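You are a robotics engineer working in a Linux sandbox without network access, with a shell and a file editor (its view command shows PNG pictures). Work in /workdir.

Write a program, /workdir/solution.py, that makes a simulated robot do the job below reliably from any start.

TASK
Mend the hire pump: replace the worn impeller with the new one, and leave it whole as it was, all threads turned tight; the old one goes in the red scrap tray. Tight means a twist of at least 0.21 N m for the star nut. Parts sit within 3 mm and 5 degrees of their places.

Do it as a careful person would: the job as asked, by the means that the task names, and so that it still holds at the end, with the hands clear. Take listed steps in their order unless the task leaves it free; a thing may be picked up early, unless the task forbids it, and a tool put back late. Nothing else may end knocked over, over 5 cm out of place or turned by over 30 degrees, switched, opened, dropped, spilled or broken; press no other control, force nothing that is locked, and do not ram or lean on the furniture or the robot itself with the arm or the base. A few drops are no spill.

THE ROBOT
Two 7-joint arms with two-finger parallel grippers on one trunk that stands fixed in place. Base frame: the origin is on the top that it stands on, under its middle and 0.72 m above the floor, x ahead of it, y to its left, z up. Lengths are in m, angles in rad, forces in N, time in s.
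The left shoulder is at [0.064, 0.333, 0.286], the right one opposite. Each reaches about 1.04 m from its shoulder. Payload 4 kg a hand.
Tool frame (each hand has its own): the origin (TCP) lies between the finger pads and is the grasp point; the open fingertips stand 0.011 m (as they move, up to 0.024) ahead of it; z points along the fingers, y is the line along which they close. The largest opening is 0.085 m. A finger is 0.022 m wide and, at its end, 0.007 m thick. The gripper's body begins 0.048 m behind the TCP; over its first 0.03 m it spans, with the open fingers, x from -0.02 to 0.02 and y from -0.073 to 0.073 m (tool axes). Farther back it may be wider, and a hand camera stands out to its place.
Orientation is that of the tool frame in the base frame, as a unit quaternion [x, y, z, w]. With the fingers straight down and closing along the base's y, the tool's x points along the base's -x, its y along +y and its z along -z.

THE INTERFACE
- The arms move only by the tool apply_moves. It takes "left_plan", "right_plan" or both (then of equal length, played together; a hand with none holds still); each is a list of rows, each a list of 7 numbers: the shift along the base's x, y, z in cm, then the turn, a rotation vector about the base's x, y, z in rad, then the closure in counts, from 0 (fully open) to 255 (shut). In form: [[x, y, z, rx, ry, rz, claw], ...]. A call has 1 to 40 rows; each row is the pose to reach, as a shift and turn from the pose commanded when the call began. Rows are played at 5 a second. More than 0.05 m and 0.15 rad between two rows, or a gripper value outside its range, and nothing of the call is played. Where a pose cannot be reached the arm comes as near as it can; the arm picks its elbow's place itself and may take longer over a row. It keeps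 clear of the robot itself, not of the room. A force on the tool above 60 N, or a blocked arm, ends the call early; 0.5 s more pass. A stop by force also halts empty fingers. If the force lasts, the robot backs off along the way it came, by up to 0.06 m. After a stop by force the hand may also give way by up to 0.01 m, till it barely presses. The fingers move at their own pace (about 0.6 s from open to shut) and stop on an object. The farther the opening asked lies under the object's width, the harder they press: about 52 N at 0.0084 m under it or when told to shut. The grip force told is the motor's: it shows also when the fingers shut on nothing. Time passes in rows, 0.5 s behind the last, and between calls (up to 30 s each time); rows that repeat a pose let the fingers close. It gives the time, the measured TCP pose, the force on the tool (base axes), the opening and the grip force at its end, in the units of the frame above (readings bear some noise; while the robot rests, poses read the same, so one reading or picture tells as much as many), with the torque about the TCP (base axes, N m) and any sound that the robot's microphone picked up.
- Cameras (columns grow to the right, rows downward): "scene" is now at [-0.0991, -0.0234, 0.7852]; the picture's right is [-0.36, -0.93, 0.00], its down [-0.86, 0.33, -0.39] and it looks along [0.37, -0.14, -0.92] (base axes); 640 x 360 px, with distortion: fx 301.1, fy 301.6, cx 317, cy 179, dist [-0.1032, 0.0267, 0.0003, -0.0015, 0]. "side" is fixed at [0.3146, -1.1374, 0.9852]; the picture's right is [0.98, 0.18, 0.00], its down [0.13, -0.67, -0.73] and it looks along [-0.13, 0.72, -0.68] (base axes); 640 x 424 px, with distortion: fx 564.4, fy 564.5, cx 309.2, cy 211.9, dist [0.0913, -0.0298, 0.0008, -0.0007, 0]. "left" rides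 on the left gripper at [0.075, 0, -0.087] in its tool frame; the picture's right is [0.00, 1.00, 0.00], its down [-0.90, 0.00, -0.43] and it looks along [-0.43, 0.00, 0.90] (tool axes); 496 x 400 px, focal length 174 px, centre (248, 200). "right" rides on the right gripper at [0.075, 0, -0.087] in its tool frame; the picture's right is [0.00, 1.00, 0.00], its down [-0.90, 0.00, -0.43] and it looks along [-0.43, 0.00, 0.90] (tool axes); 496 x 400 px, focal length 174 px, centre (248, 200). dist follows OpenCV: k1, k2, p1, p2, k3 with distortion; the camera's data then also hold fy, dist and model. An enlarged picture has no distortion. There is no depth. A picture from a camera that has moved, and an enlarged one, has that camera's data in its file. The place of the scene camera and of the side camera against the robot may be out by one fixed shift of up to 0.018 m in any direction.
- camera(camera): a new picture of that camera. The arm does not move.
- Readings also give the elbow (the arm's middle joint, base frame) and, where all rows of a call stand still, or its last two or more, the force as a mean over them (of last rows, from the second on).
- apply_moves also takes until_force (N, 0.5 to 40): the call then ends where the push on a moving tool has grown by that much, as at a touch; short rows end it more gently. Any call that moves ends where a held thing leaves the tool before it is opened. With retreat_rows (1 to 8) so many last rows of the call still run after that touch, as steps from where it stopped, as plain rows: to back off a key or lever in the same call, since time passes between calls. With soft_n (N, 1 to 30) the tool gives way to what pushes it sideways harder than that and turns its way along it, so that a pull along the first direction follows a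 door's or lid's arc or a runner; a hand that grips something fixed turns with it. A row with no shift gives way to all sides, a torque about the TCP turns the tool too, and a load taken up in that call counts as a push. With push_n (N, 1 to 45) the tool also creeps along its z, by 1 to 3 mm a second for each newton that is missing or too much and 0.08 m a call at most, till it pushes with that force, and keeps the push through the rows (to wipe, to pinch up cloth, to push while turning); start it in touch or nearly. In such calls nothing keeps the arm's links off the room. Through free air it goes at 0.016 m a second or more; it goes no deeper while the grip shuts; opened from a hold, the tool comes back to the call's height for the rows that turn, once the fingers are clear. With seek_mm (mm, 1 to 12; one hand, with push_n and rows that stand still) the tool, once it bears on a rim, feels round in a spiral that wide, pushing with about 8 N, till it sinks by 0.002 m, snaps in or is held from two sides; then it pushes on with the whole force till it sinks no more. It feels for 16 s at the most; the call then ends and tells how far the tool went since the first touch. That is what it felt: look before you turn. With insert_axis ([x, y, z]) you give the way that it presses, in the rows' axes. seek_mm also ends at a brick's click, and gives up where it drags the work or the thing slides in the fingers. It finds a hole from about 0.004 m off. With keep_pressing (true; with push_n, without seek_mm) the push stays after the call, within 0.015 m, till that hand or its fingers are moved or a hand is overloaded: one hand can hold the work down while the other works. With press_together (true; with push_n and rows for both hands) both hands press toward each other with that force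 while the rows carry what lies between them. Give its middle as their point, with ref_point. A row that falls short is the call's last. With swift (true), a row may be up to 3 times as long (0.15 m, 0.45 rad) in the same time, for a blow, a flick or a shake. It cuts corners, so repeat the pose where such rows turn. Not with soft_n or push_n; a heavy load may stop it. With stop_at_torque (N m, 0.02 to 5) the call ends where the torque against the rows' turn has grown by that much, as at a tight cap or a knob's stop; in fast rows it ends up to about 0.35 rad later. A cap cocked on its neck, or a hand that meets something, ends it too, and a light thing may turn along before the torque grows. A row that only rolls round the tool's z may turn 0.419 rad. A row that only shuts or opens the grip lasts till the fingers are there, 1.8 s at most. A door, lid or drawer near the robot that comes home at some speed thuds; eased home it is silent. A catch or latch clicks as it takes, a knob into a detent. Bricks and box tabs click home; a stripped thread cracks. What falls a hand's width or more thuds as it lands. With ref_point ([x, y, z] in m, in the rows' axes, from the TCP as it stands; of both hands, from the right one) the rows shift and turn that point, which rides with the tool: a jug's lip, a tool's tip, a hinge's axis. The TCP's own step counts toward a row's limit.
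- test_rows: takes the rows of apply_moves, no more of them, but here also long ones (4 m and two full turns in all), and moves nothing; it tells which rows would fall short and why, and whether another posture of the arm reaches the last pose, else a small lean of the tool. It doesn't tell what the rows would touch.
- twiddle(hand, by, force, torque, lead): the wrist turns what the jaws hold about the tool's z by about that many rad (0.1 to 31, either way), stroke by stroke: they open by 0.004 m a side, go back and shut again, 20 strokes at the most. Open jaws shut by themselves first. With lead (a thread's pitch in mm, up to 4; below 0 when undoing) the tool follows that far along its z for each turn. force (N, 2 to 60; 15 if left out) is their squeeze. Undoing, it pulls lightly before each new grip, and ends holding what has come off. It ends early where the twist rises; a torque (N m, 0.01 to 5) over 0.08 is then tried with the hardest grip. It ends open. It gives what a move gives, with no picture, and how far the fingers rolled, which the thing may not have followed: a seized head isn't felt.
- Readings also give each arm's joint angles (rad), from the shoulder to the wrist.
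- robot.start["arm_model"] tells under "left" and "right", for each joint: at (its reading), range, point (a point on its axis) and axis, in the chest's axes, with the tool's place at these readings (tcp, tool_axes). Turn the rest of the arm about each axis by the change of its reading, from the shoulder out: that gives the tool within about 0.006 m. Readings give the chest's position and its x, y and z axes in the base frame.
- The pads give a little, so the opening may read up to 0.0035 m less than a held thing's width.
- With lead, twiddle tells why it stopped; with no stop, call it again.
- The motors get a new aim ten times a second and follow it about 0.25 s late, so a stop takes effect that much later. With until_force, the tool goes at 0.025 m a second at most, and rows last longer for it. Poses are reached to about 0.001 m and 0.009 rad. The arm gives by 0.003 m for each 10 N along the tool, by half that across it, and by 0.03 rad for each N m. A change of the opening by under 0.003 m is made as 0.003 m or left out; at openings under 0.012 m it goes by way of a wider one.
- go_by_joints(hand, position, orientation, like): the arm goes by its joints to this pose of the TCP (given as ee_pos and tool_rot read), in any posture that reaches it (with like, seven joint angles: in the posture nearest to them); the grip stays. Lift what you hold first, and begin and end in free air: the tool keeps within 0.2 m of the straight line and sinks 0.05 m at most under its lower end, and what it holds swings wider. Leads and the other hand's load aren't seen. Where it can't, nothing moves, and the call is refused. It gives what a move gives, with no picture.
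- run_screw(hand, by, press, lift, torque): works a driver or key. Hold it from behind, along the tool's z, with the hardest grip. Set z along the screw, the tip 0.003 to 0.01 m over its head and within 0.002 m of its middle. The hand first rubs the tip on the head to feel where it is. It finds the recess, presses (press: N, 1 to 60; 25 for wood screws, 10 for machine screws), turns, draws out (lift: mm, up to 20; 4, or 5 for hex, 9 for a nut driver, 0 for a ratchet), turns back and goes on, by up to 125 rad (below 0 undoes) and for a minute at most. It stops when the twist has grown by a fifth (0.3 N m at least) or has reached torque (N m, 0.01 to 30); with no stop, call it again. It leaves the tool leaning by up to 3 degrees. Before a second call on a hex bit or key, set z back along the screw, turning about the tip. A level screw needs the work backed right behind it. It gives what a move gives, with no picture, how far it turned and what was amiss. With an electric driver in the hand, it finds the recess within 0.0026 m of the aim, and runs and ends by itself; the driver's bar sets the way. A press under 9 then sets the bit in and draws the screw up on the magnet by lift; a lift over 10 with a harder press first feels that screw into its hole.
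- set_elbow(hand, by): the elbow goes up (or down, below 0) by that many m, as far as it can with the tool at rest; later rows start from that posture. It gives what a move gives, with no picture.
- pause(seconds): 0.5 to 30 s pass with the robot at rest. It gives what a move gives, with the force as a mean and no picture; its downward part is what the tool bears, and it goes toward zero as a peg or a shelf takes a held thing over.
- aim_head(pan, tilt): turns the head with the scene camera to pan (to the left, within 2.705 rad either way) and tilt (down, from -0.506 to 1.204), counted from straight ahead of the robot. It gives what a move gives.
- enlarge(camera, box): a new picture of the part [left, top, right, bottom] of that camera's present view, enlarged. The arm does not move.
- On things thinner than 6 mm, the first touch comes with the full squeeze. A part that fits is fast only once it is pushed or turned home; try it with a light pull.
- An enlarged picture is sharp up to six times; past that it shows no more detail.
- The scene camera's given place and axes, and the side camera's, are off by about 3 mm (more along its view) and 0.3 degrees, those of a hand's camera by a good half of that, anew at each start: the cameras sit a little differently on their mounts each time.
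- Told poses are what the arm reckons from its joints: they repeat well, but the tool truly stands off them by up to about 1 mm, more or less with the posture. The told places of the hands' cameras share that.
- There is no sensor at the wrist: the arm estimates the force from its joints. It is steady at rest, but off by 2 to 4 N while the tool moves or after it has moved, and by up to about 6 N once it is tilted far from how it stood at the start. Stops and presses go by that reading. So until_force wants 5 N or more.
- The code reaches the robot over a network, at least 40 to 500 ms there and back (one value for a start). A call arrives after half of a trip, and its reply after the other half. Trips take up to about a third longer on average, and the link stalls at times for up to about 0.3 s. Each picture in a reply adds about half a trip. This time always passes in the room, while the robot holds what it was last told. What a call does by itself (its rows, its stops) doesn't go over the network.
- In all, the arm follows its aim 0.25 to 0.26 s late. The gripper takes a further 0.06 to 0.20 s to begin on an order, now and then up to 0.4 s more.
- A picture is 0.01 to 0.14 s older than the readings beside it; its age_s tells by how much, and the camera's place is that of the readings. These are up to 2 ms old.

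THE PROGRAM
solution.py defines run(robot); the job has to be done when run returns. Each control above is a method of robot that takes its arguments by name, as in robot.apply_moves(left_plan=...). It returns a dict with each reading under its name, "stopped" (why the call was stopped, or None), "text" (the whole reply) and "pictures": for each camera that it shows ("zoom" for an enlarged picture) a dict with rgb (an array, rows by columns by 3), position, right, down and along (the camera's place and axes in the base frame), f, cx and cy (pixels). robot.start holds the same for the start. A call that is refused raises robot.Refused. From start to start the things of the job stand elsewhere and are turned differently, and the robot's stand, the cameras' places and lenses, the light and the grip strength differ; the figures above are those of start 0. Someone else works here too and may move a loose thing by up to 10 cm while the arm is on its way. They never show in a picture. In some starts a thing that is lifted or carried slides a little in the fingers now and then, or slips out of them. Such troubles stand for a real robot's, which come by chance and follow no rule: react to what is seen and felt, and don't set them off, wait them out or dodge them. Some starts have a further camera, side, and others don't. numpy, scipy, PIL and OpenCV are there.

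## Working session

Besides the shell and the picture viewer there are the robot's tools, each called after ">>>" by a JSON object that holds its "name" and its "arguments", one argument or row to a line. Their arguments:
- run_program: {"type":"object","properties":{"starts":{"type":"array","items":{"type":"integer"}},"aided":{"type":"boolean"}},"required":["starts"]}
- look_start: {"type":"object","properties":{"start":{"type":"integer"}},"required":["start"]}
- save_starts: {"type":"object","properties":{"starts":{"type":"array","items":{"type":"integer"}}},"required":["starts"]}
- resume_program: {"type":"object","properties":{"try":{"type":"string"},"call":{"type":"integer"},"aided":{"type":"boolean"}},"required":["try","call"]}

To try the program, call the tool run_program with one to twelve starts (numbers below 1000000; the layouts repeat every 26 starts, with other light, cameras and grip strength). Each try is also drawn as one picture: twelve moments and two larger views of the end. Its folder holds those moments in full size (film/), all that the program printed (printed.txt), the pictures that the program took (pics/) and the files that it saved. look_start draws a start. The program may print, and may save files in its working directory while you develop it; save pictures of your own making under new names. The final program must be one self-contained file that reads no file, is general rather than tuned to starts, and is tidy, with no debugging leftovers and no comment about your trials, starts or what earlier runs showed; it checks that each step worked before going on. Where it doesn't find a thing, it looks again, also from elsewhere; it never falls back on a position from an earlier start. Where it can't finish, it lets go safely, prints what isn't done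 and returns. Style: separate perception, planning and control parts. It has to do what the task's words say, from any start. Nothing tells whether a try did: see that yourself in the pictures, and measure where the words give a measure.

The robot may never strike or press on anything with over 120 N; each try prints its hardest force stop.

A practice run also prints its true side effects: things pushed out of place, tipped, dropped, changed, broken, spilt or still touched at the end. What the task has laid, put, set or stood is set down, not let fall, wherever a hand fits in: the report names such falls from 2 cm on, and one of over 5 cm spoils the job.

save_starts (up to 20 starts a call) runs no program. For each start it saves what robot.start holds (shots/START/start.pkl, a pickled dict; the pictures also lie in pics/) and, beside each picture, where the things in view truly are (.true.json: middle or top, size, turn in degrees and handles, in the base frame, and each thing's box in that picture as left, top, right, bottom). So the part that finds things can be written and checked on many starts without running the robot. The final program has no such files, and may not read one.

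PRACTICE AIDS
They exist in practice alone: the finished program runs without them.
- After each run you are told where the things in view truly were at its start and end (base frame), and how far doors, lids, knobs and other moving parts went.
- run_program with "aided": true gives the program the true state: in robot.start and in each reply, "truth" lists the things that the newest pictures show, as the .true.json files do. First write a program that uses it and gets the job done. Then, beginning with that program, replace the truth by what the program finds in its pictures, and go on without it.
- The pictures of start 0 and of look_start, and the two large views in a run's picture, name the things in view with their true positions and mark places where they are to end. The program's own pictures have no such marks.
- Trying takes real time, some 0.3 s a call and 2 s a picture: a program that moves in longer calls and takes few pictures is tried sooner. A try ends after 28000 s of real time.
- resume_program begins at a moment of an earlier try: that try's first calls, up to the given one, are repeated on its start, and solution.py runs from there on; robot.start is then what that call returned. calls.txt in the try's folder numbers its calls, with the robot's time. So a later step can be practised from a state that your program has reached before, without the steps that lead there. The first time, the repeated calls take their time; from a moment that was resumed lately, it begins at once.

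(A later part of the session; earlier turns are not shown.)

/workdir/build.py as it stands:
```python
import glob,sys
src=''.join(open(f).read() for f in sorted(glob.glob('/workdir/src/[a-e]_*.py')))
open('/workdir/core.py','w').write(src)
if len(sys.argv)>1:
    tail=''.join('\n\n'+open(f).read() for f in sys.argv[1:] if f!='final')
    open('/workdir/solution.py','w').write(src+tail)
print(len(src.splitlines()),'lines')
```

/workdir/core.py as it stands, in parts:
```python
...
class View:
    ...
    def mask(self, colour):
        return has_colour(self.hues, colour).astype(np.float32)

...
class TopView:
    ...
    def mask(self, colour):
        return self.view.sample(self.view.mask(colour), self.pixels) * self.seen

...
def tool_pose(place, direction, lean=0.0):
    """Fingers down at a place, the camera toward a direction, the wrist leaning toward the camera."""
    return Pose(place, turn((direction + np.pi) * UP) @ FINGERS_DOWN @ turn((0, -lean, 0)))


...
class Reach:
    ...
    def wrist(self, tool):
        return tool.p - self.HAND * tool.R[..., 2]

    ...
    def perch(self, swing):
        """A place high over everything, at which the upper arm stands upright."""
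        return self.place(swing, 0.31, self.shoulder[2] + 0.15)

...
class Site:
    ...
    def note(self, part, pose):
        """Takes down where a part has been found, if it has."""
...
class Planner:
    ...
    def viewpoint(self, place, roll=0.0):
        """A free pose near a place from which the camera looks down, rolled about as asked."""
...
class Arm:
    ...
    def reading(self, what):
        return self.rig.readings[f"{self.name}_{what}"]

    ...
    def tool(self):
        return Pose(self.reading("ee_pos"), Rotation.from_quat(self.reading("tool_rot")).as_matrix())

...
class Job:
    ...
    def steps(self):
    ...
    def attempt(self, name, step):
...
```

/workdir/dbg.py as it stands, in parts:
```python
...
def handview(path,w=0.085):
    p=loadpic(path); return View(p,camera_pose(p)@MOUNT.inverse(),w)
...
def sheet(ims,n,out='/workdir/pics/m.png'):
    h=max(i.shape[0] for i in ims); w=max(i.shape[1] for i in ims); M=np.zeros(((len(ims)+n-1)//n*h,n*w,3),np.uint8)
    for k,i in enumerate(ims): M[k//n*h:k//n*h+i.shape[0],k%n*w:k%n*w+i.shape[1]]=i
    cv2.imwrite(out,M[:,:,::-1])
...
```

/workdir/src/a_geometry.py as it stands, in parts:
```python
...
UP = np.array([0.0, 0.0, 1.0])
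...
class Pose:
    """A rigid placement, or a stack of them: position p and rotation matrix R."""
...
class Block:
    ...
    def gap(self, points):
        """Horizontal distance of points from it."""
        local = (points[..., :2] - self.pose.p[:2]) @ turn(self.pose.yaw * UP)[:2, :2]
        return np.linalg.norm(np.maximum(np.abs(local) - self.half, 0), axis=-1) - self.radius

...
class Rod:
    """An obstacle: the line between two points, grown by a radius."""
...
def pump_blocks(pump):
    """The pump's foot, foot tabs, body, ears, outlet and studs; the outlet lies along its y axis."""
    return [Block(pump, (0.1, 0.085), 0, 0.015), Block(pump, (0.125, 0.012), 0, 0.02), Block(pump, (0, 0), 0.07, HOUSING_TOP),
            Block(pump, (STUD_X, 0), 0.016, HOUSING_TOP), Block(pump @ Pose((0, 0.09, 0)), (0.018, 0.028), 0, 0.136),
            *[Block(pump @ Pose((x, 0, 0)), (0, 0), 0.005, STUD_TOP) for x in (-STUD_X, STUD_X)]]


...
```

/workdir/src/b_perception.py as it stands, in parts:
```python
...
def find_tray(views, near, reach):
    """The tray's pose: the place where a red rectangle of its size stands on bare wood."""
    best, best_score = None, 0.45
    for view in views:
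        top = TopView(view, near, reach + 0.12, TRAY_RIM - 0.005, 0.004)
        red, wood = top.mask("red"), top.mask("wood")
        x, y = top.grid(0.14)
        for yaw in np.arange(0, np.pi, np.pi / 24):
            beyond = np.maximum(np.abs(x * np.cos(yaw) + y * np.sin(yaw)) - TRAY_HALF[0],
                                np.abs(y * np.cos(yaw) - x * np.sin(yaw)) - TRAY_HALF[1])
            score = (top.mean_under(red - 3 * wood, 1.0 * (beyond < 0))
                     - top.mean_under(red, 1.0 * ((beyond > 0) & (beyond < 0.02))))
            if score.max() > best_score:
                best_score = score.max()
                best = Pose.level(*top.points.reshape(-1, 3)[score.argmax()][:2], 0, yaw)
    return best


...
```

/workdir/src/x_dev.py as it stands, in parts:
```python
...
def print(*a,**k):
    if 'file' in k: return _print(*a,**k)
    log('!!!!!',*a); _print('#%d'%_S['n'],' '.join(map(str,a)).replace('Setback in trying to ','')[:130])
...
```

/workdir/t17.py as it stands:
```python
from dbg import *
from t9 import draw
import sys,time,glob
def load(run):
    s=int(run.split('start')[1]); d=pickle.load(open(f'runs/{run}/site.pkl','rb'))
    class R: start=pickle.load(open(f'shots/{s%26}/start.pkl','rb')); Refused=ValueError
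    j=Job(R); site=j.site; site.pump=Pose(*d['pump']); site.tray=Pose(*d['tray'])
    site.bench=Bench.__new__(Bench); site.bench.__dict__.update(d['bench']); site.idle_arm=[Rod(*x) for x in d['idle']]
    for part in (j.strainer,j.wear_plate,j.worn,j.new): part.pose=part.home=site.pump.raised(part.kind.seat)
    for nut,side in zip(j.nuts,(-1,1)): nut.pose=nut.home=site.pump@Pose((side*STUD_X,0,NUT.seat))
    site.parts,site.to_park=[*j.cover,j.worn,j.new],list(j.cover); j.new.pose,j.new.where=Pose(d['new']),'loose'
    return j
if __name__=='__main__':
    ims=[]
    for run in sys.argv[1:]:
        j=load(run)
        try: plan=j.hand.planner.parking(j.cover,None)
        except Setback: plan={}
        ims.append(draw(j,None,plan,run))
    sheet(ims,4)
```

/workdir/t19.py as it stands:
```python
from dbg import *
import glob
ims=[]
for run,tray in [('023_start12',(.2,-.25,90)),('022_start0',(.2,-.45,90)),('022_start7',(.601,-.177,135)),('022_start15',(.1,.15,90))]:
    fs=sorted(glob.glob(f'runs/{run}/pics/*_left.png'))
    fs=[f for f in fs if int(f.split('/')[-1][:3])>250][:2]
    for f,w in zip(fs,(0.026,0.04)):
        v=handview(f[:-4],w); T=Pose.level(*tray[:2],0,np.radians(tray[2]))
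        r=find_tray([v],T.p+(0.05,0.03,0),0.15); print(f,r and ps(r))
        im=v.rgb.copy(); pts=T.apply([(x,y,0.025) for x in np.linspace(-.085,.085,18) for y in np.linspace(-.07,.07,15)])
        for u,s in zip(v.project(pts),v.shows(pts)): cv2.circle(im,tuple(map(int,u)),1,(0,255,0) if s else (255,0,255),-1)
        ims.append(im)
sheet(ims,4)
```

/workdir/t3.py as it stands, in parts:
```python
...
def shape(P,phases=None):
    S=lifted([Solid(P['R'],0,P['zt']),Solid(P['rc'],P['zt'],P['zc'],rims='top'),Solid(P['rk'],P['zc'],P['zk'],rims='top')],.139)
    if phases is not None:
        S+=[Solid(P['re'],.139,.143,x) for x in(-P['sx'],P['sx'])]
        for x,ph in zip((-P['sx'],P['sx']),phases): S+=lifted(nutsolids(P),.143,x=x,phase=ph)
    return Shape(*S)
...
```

View /workdir/pics/m.png

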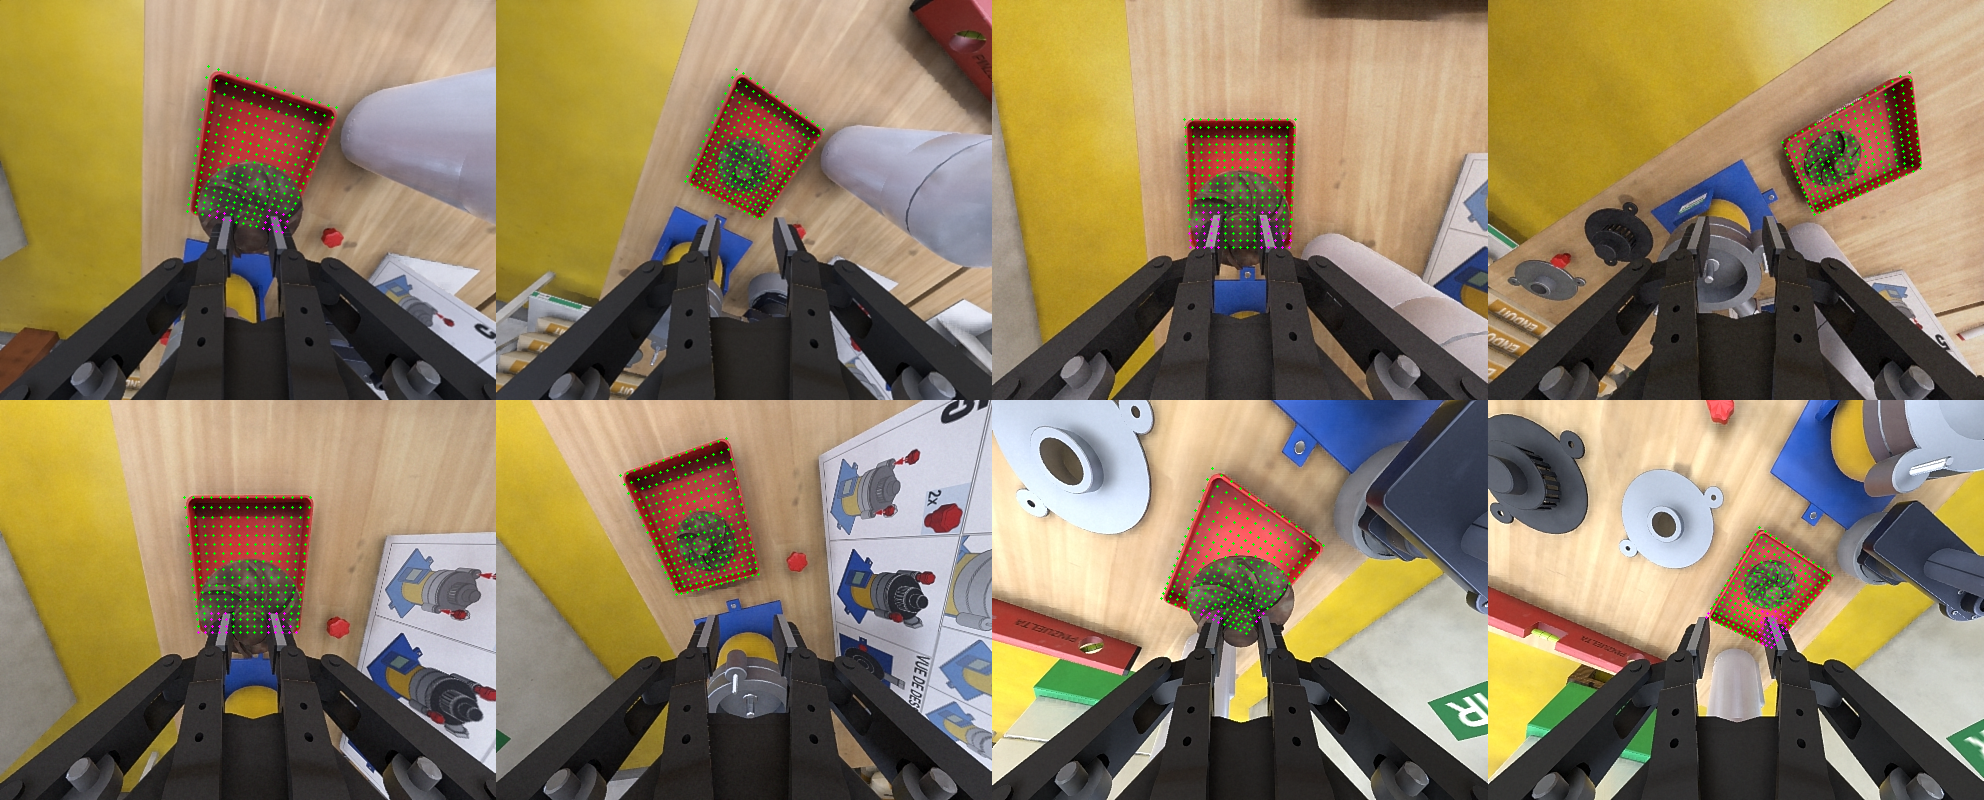

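```bash
cd /workdir && sed -i 's/best, best_score = None, 0.45/best, best_score = None, 0.22/' src/b_perception.py && python3 build.py && python3 t19.py && cat > dry.py <<'EOF'
"""offline dry run of the planning with a teleporting arm"""
import sys,time,glob,os
os.environ['OMP_NUM_THREADS']=os.environ['OPENBLAS_NUM_THREADS']='1'
from t17 import *
import builtins
A=core.Arm; H=core.Hand
A.tool=property(lambda s:s.__dict__.get('_t') or Pose(s.reading('ee_pos'),Rotation.from_quat(s.reading('tool_rot')).as_matrix()))
A.opening=property(lambda s:s.held_width or s.asked_opening)
A.turned_over=False
A.can_reach=lambda s,p:True
def play(s,poses,**k): poses=list(poses); s._t=s.aim=poses[-1]; s.dist=getattr(s,'dist',0)+len(poses)
A.play=play
def probe(s,z,f,stride=0):
    s._t=s.aim=Pose((*s.aim.p[:2],z+(0.006 if f in(6,8) and stride==0 else 0)),s.aim.R); return False
A.probe=probe
def grip(s,w): s.asked_opening=0; s.held_width=w
A.grip=grip; A.look=lambda s,p=None:None
def links(s):
    sh=s.reach.shoulder; w=s.reach.wrist(s.tool); return [Rod(sh,sh+(0,0,.42),.055),Rod(sh+(0,0,.42),w,.055),Rod(w,s.tool.p,.09)]
A.links=property(links)
core.measure_held=lambda *a:None; core.find_tray=lambda *a:None
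def sight(s,p,sh=0): s.site.note(p,p.pose); return True
H.sight=sight; H.nip=lambda *a:True; H.comes_off=lambda s:s.part.where=='pump' and s.part in s.site.to_park
_rd=A.reading
A.reading=lambda s,w:[0,0,60] if w=='force' else _rd(s,w)
def prep(run):
    j=load(run); j.rig.sounds='snap'; b=j.site.bench
    ex=np.min([k.gap(b.points) for k in pump_blocks(j.site.pump)],0)<0.02
    if (b.taken[ex]).any():
        b.taken[ex]=False; b.clearance=(ndimage.distance_transform_edt(~b.taken)-0.5)*b.CELL; b.heights=ndimage.maximum_filter((b.taken*np.arange(b.taken.shape[2])*.01).max(-1),7)
    r=j.helper.arm.reach; j.helper.arm._t=j.helper.arm.aim=tool_pose(r.perch(-1.35),-1.35)
    j.hand.arm._t=j.hand.arm.aim=j.hand.planner.viewpoint(j.site.pump.p+0.3*UP); return j
def whole(run):
    j=prep(run); out=[]; t0=time.time(); core.print=lambda *a:out.append(' '.join(a)[21:]); j.ATTEMPTS=3
    for name,step in j.steps()[2:]:
        if not j.attempt(name,step): out.append('FAILED '+name); break
    return run,round(time.time()-t0),j.worker.arm.dist,getattr(j.helper.arm,'dist',0),out
def sites():
    R={}
    for f in sorted(glob.glob('runs/0*/site.pkl')): R[int(f.split('start')[1].split('/')[0])%26]=f.split('/')[1]
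    return [R[k] for k in sorted(R)]
if __name__=='__main__':
    from multiprocessing import Pool
    for r in Pool(os.cpu_count()).imap(whole,sys.argv[1:] or sites()): print(*r)
EOF
nproc; time python3 dry.py
```

```text
1849 lines
runs/023_start12/pics/319_left.png (200.0 -250.0 0.0 | yaw 90.0 tilt 0.0)
runs/023_start12/pics/330_left.png (196.0 -250.0 0.0 | yaw 90.0 tilt 0.0)
runs/022_start0/pics/319_left.png None
runs/022_start0/pics/331_left.png (200.0 -450.0 0.0 | yaw 90.0 tilt 0.0)
runs/022_start7/pics/305_left.png None
runs/022_start7/pics/317_left.png (601.0 -177.0 0.0 | yaw 135.0 tilt 0.0)
runs/022_start15/pics/350_left.png (304.0 422.0 0.0 | yaw 0.0 tilt 0.0)
runs/022_start15/pics/362_left.png (100.0 150.0 0.0 | yaw 90.0 tilt 0.0)
2
022_start0 12 1232 0 []
022_start1 14 1259 0 []
022_start2 12 1209 0 []
021_start3 16 1186 0 []
021_start4 11 1180 0 []
021_start5 11 1178 0 []
021_start6 13 1254 0 []
022_start7 11 1172 0 []
022_start8 11 1172 0 []
021_start9 15 1372 0 []
021_start10 15 1284 0 []
022_start12 12 1412 0 []
022_start15 15 1253 0 []
022_start17 20 1261 0 []
022_start18 12 1423 0 []
022_start25 12 1214 0 []
real	1m51.347s
user	3m30.195s
sys	0m1.135s
```

```bash
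cd /workdir && cat >> t19.py <<'EOF'
ims=[]
for run in ['023_start12','022_start0','022_start7','022_start15']:
    fs=sorted(glob.glob(f'runs/{run}/pics/*_left.png'))
    f=[f for f in fs if int(f.split('/')[-1][:3])>250][0]
    v=handview(f[:-4],0.026); im=v.rgb.copy()//2; im[v.mask('red')>0]=(255,0,0); im[v.mask('wood')>0]=(0,200,0); ims.append(im)
    h=v.hues; print(run,[h[y,248].round(2) for y in (100,125,135,150,165)])
sheet(ims,4)
EOF
python3 t19.py | tail -4
```

```text
023_start12 [array([ 0.65, -0.01,  0.58]), array([0.67, 0.01, 0.84]), array([0.67, 0.01, 0.86]), array([0.64, 0.01, 0.86]), array([0.12, 0.08, 0.64])]
022_start0 [array([0.1 , 0.12, 0.91]), array([1.08, 0.11, 0.59]), array([0.61, 0.03, 0.62]), array([0.57, 0.01, 0.87]), array([0.58, 0.02, 0.9 ])]
022_start7 [array([ 0.91, -0.03,  0.58]), array([ 0.57, -0.  ,  0.83]), array([0.58, 0.  , 0.86]), array([0.6 , 0.01, 0.89]), array([0.12, 0.08, 0.6 ])]
022_start15 [array([ 0.51, -0.02,  0.82]), array([ 0.55, -0.  ,  0.98]), array([ 0.52, -0.01,  1.  ]), array([ 0.5, -0. ,  1. ]), array([0.12, 0.07, 0.65])]
```

View /workdir/pics/m.png

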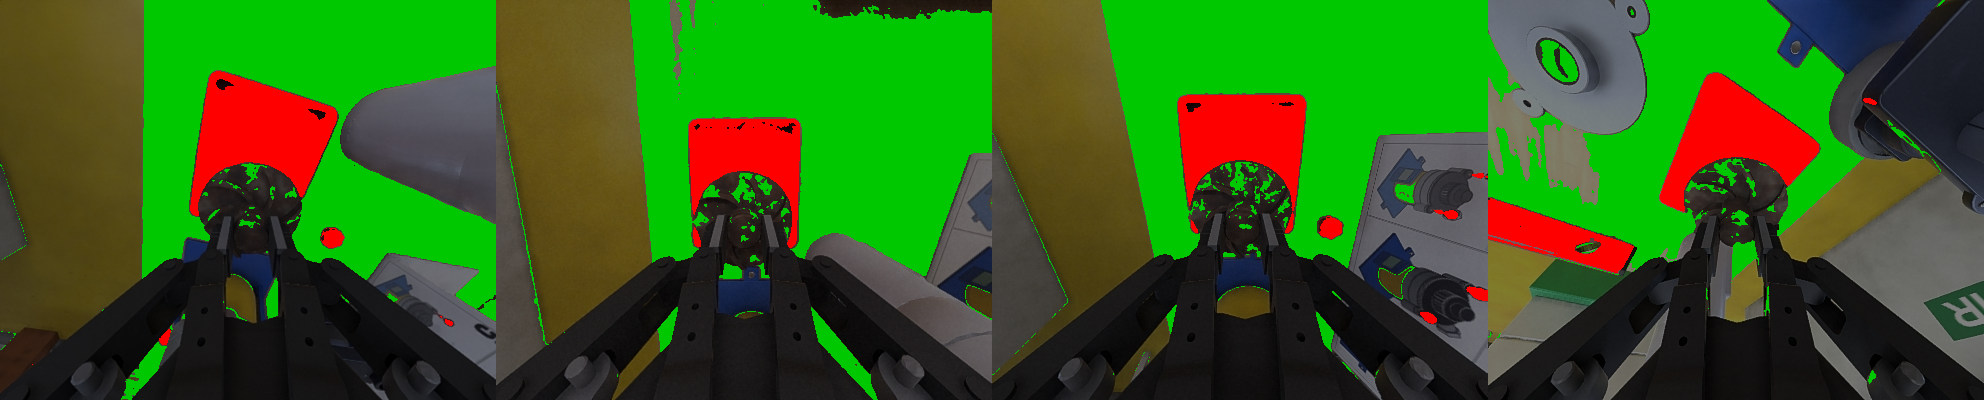

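```bash
cd /workdir && ls src && wc -l src/*.py && cat build.py && grep -n "def find_tray" -A75 src/*.py | cut -d- -f3- | head -130; cat t19.py
```

```text
a_geometry.py
b_perception.py
c_planning.py
d_control.py
e_job.py
x_dev.py
x_resume.py
x_survey.py
x_t.py
   278 src/a_geometry.py
   494 src/b_perception.py
   393 src/c_planning.py
   497 src/d_control.py
   187 src/e_job.py
    88 src/x_dev.py
    12 src/x_resume.py
    40 src/x_survey.py
     6 src/x_t.py
  1995 total
import glob,sys
src=''.join(open(f).read() for f in sorted(glob.glob('/workdir/src/[a-e]_*.py')))
open('/workdir/core.py','w').write(src)
if len(sys.argv)>1:
    tail=''.join('\n\n'+open(f).read() for f in sys.argv[1:] if f!='final')
    open('/workdir/solution.py','w').write(src+tail)
print(len(src.splitlines()),'lines')
src/b_perception.py:320:def find_tray(views, near, reach):
    """The tray's pose: the place where a red rectangle of its size stands on bare wood."""
    best, best_score = None, 0.22
    for view in views:
        top = TopView(view, near, reach + 0.12, TRAY_RIM - 0.005, 0.004)
        red, wood = top.mask("red"), top.mask("wood")
        x, y = top.grid(0.14)
        for yaw in np.arange(0, np.pi, np.pi / 24):
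            beyond = np.maximum(np.abs(x * np.cos(yaw) + y * np.sin(yaw)) - TRAY_HALF[0],
                                np.abs(y * np.cos(yaw) - x * np.sin(yaw)) - TRAY_HALF[1])
            score = (top.mean_under(red - 3 * wood, 1.0 * (beyond < 0))
                     - top.mean_under(red, 1.0 * ((beyond > 0) & (beyond < 0.02))))
            if score.max() > best_score:
                best_score = score.max()
                best = Pose.level(*top.points.reshape(-1, 3)[score.argmax()][:2], 0, yaw)
    return best


def shows_colour(kind, views, pose):
    """Whether some view has a part's colour all over its widest face."""
    radius, height = kind.disc
    rings = [pose.apply(circle(share * radius, height)) for share in (0.55, 0.8)]
    return max(min(view.share(kind.colour, ring, of_seen=True) for ring in rings) for view in views) > 0.4


def measure(kind, views, guess, shift, spin=0.0, tip=(0.0, 0.0)):
    """A part's pose near a guess, or None where the views do not show it there."""
    pose, support = fit(kind.shape, views, guess, shift, min(spin, kind.period / 2), tip)
    return pose if support > 0.38 and shows_colour(kind, views, pose) else None


def measure_held(kind, view, grip):
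    """The pose of a part that was taken with a grip and may have slid between the pads, or None."""
    expected = view.tool @ grip.inverse()
    across = Pose.level(0, 0, 0, np.arctan2(grip.R[1, 1], grip.R[0, 1]))
    pose = measure(kind, [view.within(expected @ across)], across.inverse(), (0.001, 0.005, 0.003),
                   np.pi if kind is NUT else 0.2, (0.1, 0.01))
    if pose is None:
        return None
    pose = across @ pose
    return expected @ (pose if kind.has_ears else pose @ Pose.level(0, 0, 0, -pose.yaw))


def patches(kind, view, near, reach):
    """Places level with another and within reach of it, where the view has a patch of a part's colour and size."""
    radius = kind.disc[0]
    top = TopView(view, near, reach + 2 * radius, near[2], np.clip(view.pixel_size(near), reach / 200, radius / 5))
    score = top.share(kind.colour, 0.8 * radius) - top.share(kind.colour, 1.6 * radius + 0.015, 1.6 * radius)
    return [place for place in top.peaks(score, 0.35, 12) if np.linalg.norm(place - near) < reach]


def patch_centre(kind, views, near):
    """The point near a place at which the views agree on a patch of a part's colour."""
    steps = np.linspace(-1, 1, 31) * (0.02 + kind.disc[0] / 2)
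    grid = near + np.stack(np.meshgrid(steps, steps, steps), -1).reshape(len(steps), -1, 3)
    score = sum(view.sample(cv2.GaussianBlur(view.mask(kind.colour), (0, 0), 0.5 * kind.disc[0] / view.pixel_size(near)),
                            view.project(grid), cv2.BORDER_CONSTANT) for view in views)
    return grid.reshape(-1, 3)[score.argmax()]


ATTITUDES = [turn(azimuth * UP) @ turn((tilt, 0, 0)) for tilt in np.linspace(0, np.pi, 9)
             for azimuth in np.linspace(0, 2 * np.pi, max(int(14 * np.sin(tilt)), 1), endpoint=False)]


def evidence(shape, views, pose):
    """By how many more of a shape's rim points lie on edges than would by chance."""
    found = [EdgeProfiles(shape, pose, view, 0.001) for view in views]
    return sum((profiles.nearest(0.0003)[1] - 0.2).sum() for profiles in found if profiles.count)


def measure_loose(kind, views, near):
    """The pose of a part that lies level or any way up near a place, from views of several sides, or None."""
    centre, slack = patch_centre(kind, views, near), 0.002 + 0.12 * kind.disc[0]
    guesses = [Pose(centre, attitude) @ Pose((0, 0, -kind.middle)) for attitude in ATTITUDES]
    rough = sorted((search(kind.shape, views, guess, np.repeat((slack, 0.15), 3), 600) for guess in guesses), key=lambda hit: -hit[1])
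    poses = [measure(kind, views, Pose(near - kind.middle * UP), (0.02, 0.02, 0), np.pi)]

src/x_dev.py:48:def find_tray(views,near,reach):
    r=_tray(views,near,reach); log('      TRAY',_ps(r)); return r
def measure(kind,views,guess,*a,**k):
    r=_measure(kind,views,guess,*a,**k); pose,sup=_S['fit']
    col=_col(kind,views,pose)
    if views[0].focal[0]>180 and views[0].distortion is None or not guess.p.any():
        text='%s %s d%s sup %.2f col %.2f %s'%('held' if not guess.p.any() else 'seen',kind.name,_ps(Pose(pose.p-guess.p,pose.R@guess.R.T)),sup,col,'ok' if r else 'FAIL')
        log('      M',text); _overlay(views[0],kind.shape,pose,text.replace(kind.name,''))
        pickle.dump((kind.name,_slim(views[0]),(guess.p,guess.R),a,k,_S.get('truth')),open('m_%03d.pkl'%_S['n'],'wb'))
    else: log('      L',kind.name,_ps(pose),'sup %.2f col %.2f'%(sup,col),'ok' if r else '')
    return r
def _trace(cls,name,after=None):
    fn=getattr(cls,name)
    def w(self,*a,**k):
        log('  >',name,*[x.kind.name if isinstance(x,Part) else _ps(x) if isinstance(x,Pose) else x if isinstance(x,(str,float,Exception)) else '' for x in a])
        r=fn(self,*a,**k)
        if after: log('  <',name,after(self,r,*a))
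        return r
    setattr(cls,name,w)
for n in('take','put_down','insert','press_home','unscrew','start_nut','tighten','recover','release','park','rest'): _trace(Hand,n)
_trace(Job,'fetch'); _trace(Arm,'turn_back'); _trace(Hand,'nip',lambda s,r,*a:r)
_trace(Hand,'bring_over',lambda s,r,t:_ps(s.held_pose)); _trace(Hand,'sight',lambda s,r,p,*a:(_ps(p.pose),p.where)); _trace(Hand,'examine',lambda s,r,p,pl:(_f(pl*1000),_ps(p.pose),p.where)); _trace(Hand,'settle',lambda s,r,t:'%.1f'%((s.held_pose.p[2]-t.p[2])*1000)); _trace(Hand,'choose',lambda s,r,*a:(_ps(r[0]),'lean %.2f'%lean_of(r[0]@r[1]),_ps(r[2])))
_trace(Job,'survey',lambda s,r:(_ps(s.site.pump),_f(s.hand.arm.correction*1000),_ps(s.site.tray),_ps(s.new.pose)))
_attempt=Job.attempt
def _att(self,name,step):
    log('=====',name,'real %.0f'%(time.time()-_S['t0'])); _S['marks']=_S.get('marks',[])+[_S['n']]
    r=_attempt(self,name,step)
    if name.startswith('survey') and r:
        b=self.site.bench; pickle.dump(dict(bench=b.__dict__,pump=(self.site.pump.p,self.site.pump.R),tray=(self.site.tray.p,self.site.tray.R),new=self.new.pose.p,idle=[(x.start,x.end,x.radius) for x in self.site.idle_arm],arm=self.hand.arm.name,corr=self.hand.arm.correction),open('site.pkl','wb'))
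    return r and name!=STOP_AFTER
Job.attempt=_att
_print=print
def print(*a,**k):
    if 'file' in k: return _print(*a,**k)
    log('!!!!!',*a); _print('#%d'%_S['n'],' '.join(map(str,a)).replace('Setback in trying to ','')[:130])
STOP_AFTER=None
def run(robot):
    job=Job(robot)
    try: job.run()
    except Exception: log(traceback.format_exc()); _print(traceback.format_exc()[-500:])
    _print('clock %.0f real %.0f'%(job.rig.readings['clock'],time.time()-_S['t0']))
from dbg import *
import glob
ims=[]
for run,tray in [('023_start12',(.2,-.25,90)),('022_start0',(.2,-.45,90)),('022_start7',(.601,-.177,135)),('022_start15',(.1,.15,90))]:
    fs=sorted(glob.glob(f'runs/{run}/pics/*_left.png'))
    fs=[f for f in fs if int(f.split('/')[-1][:3])>250][:2]
    for f,w in zip(fs,(0.026,0.04)):
        v=handview(f[:-4],w); T=Pose.level(*tray[:2],0,np.radians(tray[2]))
        r=find_tray([v],T.p+(0.05,0.03,0),0.15); print(f,r and ps(r))
        im=v.rgb.copy(); pts=T.apply([(x,y,0.025) for x in np.linspace(-.085,.085,18) for y in np.linspace(-.07,.07,15)])
        for u,s in zip(v.project(pts),v.shows(pts)): cv2.circle(im,tuple(map(int,u)),1,(0,255,0) if s else (255,0,255),-1)
        ims.append(im)
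sheet(ims,4)
ims=[]
for run in ['023_start12','022_start0','022_start7','022_start15']:
    fs=sorted(glob.glob(f'runs/{run}/pics/*_left.png'))
    f=[f for f in fs if int(f.split('/')[-1][:3])>250][0]
    v=handview(f[:-4],0.026); im=v.rgb.copy()//2; im[v.mask('red')>0]=(255,0,0); im[v.mask('wood')>0]=(0,200,0); ims.append(im)
    h=v.hues; print(run,[h[y,248].round(2) for y in (100,125,135,150,165)])
sheet(ims,4)
```

```bash
cd /workdir && cat src/a_geometry.py
```

```text
"""Replace the worn impeller of the hire pump and put the pump together again.

Parts: geometry, perception, planning, control, and the job itself.
Lengths are in m, angles in rad, forces in N; poses are in the robot's base frame.
"""
from contextlib import suppress
from copy import copy
from dataclasses import dataclass, field, replace
from functools import cached_property, partial
from heapq import heappop, heappush
from itertools import chain, islice, product

import cv2
import numpy as np
from scipy import ndimage
from scipy.spatial.transform import Rotation

# ================================================================== geometry

UP = np.array([0.0, 0.0, 1.0])
FINGERS_DOWN = np.diag([-1.0, 1.0, -1.0])


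def wrap(angle, period=2 * np.pi):
    return (angle + period / 2) % period - period / 2


def turn(vector):
    return Rotation.from_rotvec(vector).as_matrix()


def turn_vector(matrix):
    return Rotation.from_matrix(matrix).as_rotvec()


def unit(vectors):
    return vectors / np.maximum(np.linalg.norm(vectors, axis=-1, keepdims=True), 1e-12)


class Pose:
    """A rigid placement, or a stack of them: position p and rotation matrix R."""

    def __init__(self, p=(0.0, 0.0, 0.0), R=np.eye(3)):
        self.p = np.array(p, float)
        self.R = np.array(R, float)

    @classmethod
    def level(cls, x, y, z, yaw=0.0):
        return cls((x, y, z), turn(yaw * UP))

    @classmethod
    def stack(cls, poses):
        return cls([pose.p for pose in poses], [pose.R for pose in poses])

    @classmethod
    def every(cls, places, yaws):
        """A stack of level poses: each place with each yaw."""
        return cls(places, np.tile(np.eye(3), (len(places), 1, 1))).spun(yaws)

    def spun(self, angles):
        """Each pose of a stack turned about its own z axis by each of the angles."""
        return Pose(np.repeat(self.p, len(angles), 0), (self.R[:, None] @ turn(np.outer(angles, UP))).reshape(-1, 3, 3))

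    def __getitem__(self, index):
        return Pose(self.p[index], self.R[index])

    def __matmul__(self, other):
        return Pose(self.p + self.R @ other.p, self.R @ other.R)

    def inverse(self):
        return Pose(-self.R.T @ self.p, self.R.T)

    def apply(self, points):
        return np.asarray(points) @ self.R.swapaxes(-1, -2) + (self.p if self.p.ndim == 1 else self.p[:, None])

    def nudged(self, change):
        """Shifted by change[:3] and turned about its own origin by change[3:]."""
        return Pose(self.p + change[:3], turn(change[3:]) @ self.R)

    def raised(self, by):
        return Pose(self.p + by * UP, self.R)

    def turned_about(self, point, angle):
        """Turned about the vertical line through a point."""
        spin = turn(angle * UP)
        return Pose(point + spin @ (self.p - point), spin @ self.R)

    def levelled(self, z):
        return Pose.level(self.p[0], self.p[1], z, self.yaw)

    @property
    def yaw(self):
        return np.arctan2(self.R[..., 1, 0] - self.R[..., 0, 1], self.R[..., 0, 0] + self.R[..., 1, 1])

    @property
    def tilt(self):
        return np.arccos(np.clip(self.R[2, 2], -1, 1))


def apart(a, b):
    """Horizontal distance between two poses."""
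    return np.linalg.norm(a.p[:2] - b.p[:2])


def alike(a, b):
    return np.abs(a.p - b.p).max() < 0.002 and np.abs(a.R - b.R).max() < 0.02


@dataclass(frozen=True)
class Solid:
    """An upright cylinder in a part's frame, with an optional bore or six lobes."""
    radius: float
    foot: float
    top: float
    x: float = 0.0
    bore: float = 0.0
    lobe: float = 0.0
    rims: str = "both"

    def rim_points(self):
        """Points on the rims, their tangents, and the same points just off the surface."""
        heights = {"both": ((self.top, 1), (self.foot, -1)), "top": ((self.top, 1),)}
        for radius, side in ((self.radius, 1), (self.bore, -1)):
            for z, face in heights[self.rims] if radius else ():
                count = 90 if self.lobe else int(np.clip(radius / 0.0005, 20, 110))
                angle = np.linspace(0, 2 * np.pi, count, endpoint=False)
                outward = np.stack([np.cos(angle), np.sin(angle), 0 * angle], -1)
                points = outward * (radius + self.lobe * np.cos(6 * angle))[:, None] + (self.x, 0, z)
                tangents = unit(np.roll(points, -1, 0) - np.roll(points, 1, 0))
                yield points, tangents, points + 0.0002 * (side * outward + face * UP)

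    def covers(self, points):
        """Whether points lie within the solid's plan."""
        x, y = points[..., 0] - self.x, points[..., 1]
        radial = np.hypot(x, y)
        return (radial >= self.bore) & (radial < self.radius + (self.lobe and self.lobe * np.cos(6 * np.arctan2(y, x))))

    def touches(self, points):
        return self.covers(points) & (points[:, 2] > self.foot - 0.0005) & (points[:, 2] < self.top + 0.0005)

    def blocks(self, points, rays):
        """Whether the solid lies on each stretch from a point along its ray."""
        rise = np.where(np.abs(rays[:, 2]) < 1e-9, 1e-9, rays[:, 2])
        near, far = np.sort(np.clip((np.array([[self.foot], [self.top]]) - points[:, 2]) / rise, 0, 1), 0)
        nearest = -((points - (self.x, 0, 0)) * rays)[:, :2].sum(1) / np.maximum((rays[:, :2] ** 2).sum(1), 1e-12)
        stations = np.vstack([np.linspace(near, far, 7 if self.lobe else 3), np.clip(nearest, near, far)])
        return (far > near) & self.covers(points + stations[..., None] * rays).any(0)


class Shape:
    """A part as a union of solids, with the rims that show as edges in a picture.

    With a colour, given as weights of red, green and blue, only its outline in that colour counts.
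    """

    def __init__(self, *solids, colour=None):
        self.solids, self.colour = solids, colour
        rims = []
        for solid in solids:
            for points, tangents, probes in solid.rim_points():
                bare = sum(other.touches(probes) * (other is not solid) for other in solids) == 0
                rims.append((points[bare], tangents[bare], probes[bare]))
        self.points, self.tangents, self.probes = (np.concatenate(column) for column in zip(*rims))
        self.radius = max(abs(solid.x) + solid.radius + solid.lobe for solid in solids)
        self.height = max(solid.top for solid in solids)

    def visible_from(self, eye):
        ways = (1,) if self.colour is None else (1, -1)
        return ~np.any([solid.blocks(self.probes, way * (eye - self.probes)) for solid in self.solids for way in ways], 0)


def lifted(solids, by):
    return [replace(solid, foot=solid.foot + by, top=solid.top + by) for solid in solids]


# The pump's parts. Each frame has its origin under the part's middle and its x axis through the ears.
STUD_X, STUD_TOP, SHAFT_TOP, HOUSING_TOP = 0.078, 0.158, 0.138, 0.134
FLANGE_RADIUS = 0.0678


def flange(thickness, bore=0.0):
    ears = [Solid(0.014, 0, thickness, x, bore=0.0035) for x in (-STUD_X, STUD_X)]
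    return [Solid(FLANGE_RADIUS, 0, thickness, bore=bore)] + ears


BASKET = [Solid(0.035, 0.004, 0.030, rims="top"), Solid(0.018, 0.030, 0.048, rims="top")]
STRAINER_SHAPE = Shape(*flange(0.004), *BASKET)
PUMP_LID = Shape(*lifted([Solid(FLANGE_RADIUS, 0, 0.004), *BASKET], 0.139))
WEAR_PLATE_SHAPE = Shape(*flange(0.005, bore=0.017), Solid(0.024, 0.005, 0.023, bore=0.017, rims="top"))
IMPELLER_SHAPE = Shape(Solid(0.045, 0, 0.004), Solid(0.013, 0.004, 0.036, rims="top"))
NUT_SHAPE = Shape(Solid(0.008, 0, 0.0113), Solid(0.0145, 0.0111, 0.0223, lobe=0.00125), Solid(0.012, 0.0223, 0.024, rims="top"),
                  colour=(0.7, -0.7, 0.0))


@dataclass(frozen=True)
class Block:
    """An upright obstacle: a rectangle with these half-sides, grown by a radius, up to a height."""
    pose: Pose
    half: tuple
    radius: float
    top: float

    def gap(self, points):
        """Horizontal distance of points from it."""
        local = (points[..., :2] - self.pose.p[:2]) @ turn(self.pose.yaw * UP)[:2, :2]
        return np.linalg.norm(np.maximum(np.abs(local) - self.half, 0), axis=-1) - self.radius

    def distance(self, points):
        aside, above = self.gap(points), points[..., 2] - self.top
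        return np.hypot(np.maximum(aside, 0), np.maximum(above, 0)) + np.minimum(np.maximum(aside, above), 0)


@dataclass(frozen=True)
class Rod:
    """An obstacle: the line between two points, grown by a radius."""
    start: tuple
    end: tuple
    radius: float

    def distance(self, points):
        along, offset = np.subtract(self.end, self.start), points - self.start
        share = np.clip(offset @ along / (along @ along), 0, 1)
        return np.linalg.norm(offset - share[..., None] * along, axis=-1) - self.radius


@dataclass(frozen=True)
class Kind:
    """What is known of one sort of part."""
    name: str
    shape: Shape
    colour: str
    disc: tuple         # radius and height of its widest round face
    period: float       # the turn after which it looks the same, 0 if any
    grip_height: float  # of the TCP over its foot
    grip_width: float
    middle: float       # height of the middle of its bulk
    seat: float         # height of its foot in the pump
    entry: float        # height of its foot where it first meets its stud or shaft

    @property
    def has_ears(self):
        return self.period == np.pi

    @property
    def footprint(self):
        """Circles (x, radius) that it needs on the bench, with room for the fingers."""
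        return np.array([(0, max(self.disc[0], 0.035))] + [(-STUD_X, 0.014), (STUD_X, 0.014)] * self.has_ears)

    def freed(self, pose):
        """A pose raised until the part is clear of the bench or, at the pump, of its stud or shaft."""
        return pose.raised(max(self.entry + 0.012 - pose.p[2], 0.012) if pose.p[2] > HOUSING_TOP / 2 else 0.035)

    def blocks(self, pose):
        return [Block(pose @ Pose((solid.x, 0, 0)), (0, 0), solid.radius, pose.p[2] + max(solid.top, 0.022))
                for solid in self.shape.solids]


NUT = Kind("star nut", NUT_SHAPE, "red", (0.0155, 0.021), np.pi / 3, 0.029, 0.030, 0.015, 0.143, STUD_TOP)
STRAINER = Kind("strainer", STRAINER_SHAPE, "black", (FLANGE_RADIUS, 0.004), np.pi, 0.058, 0.036, 0.01, 0.139, STUD_TOP)
WEAR_PLATE = Kind("wear plate", WEAR_PLATE_SHAPE, "grey", (FLANGE_RADIUS, 0.005), np.pi, 0.031, 0.048, 0.005, 0.134, STUD_TOP)
NEW_IMPELLER = Kind("new impeller", IMPELLER_SHAPE, "brass", (0.045, 0.004), 0.0, 0.046, 0.026, 0.009, 0.114, SHAFT_TOP)
WORN_IMPELLER = replace(NEW_IMPELLER, name="worn impeller", colour="rust")
NUT_RESTS = [Pose(), Pose((0, 0.015, 0.015), turn((np.pi / 2, 0, 0))), Pose((0, 0, NUT_SHAPE.height), turn((np.pi, 0, 0)))]
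TRAY_HALF, TRAY_FLOOR, TRAY_RIM = (0.085, 0.07), 0.004, 0.03


def pump_blocks(pump):
    """The pump's foot, foot tabs, body, ears, outlet and studs; the outlet lies along its y axis."""
    return [Block(pump, (0.1, 0.085), 0, 0.015), Block(pump, (0.125, 0.012), 0, 0.02), Block(pump, (0, 0), 0.07, HOUSING_TOP),
            Block(pump, (STUD_X, 0), 0.016, HOUSING_TOP), Block(pump @ Pose((0, 0.09, 0)), (0.018, 0.028), 0, 0.136),
            *[Block(pump @ Pose((x, 0, 0)), (0, 0), 0.005, STUD_TOP) for x in (-STUD_X, STUD_X)]]


def tray_blocks(tray):
    """The tray's floor and walls."""
    x, y = TRAY_HALF
    walls = [((side * x, 0, 0), (0, y)) for side in (-1, 1)] + [((0, side * y, 0), (x, 0)) for side in (-1, 1)]
    return [Block(tray, TRAY_HALF, 0, TRAY_FLOOR)] + [Block(tray @ Pose(middle), half, 0.002, TRAY_RIM) for middle, half in walls]
```

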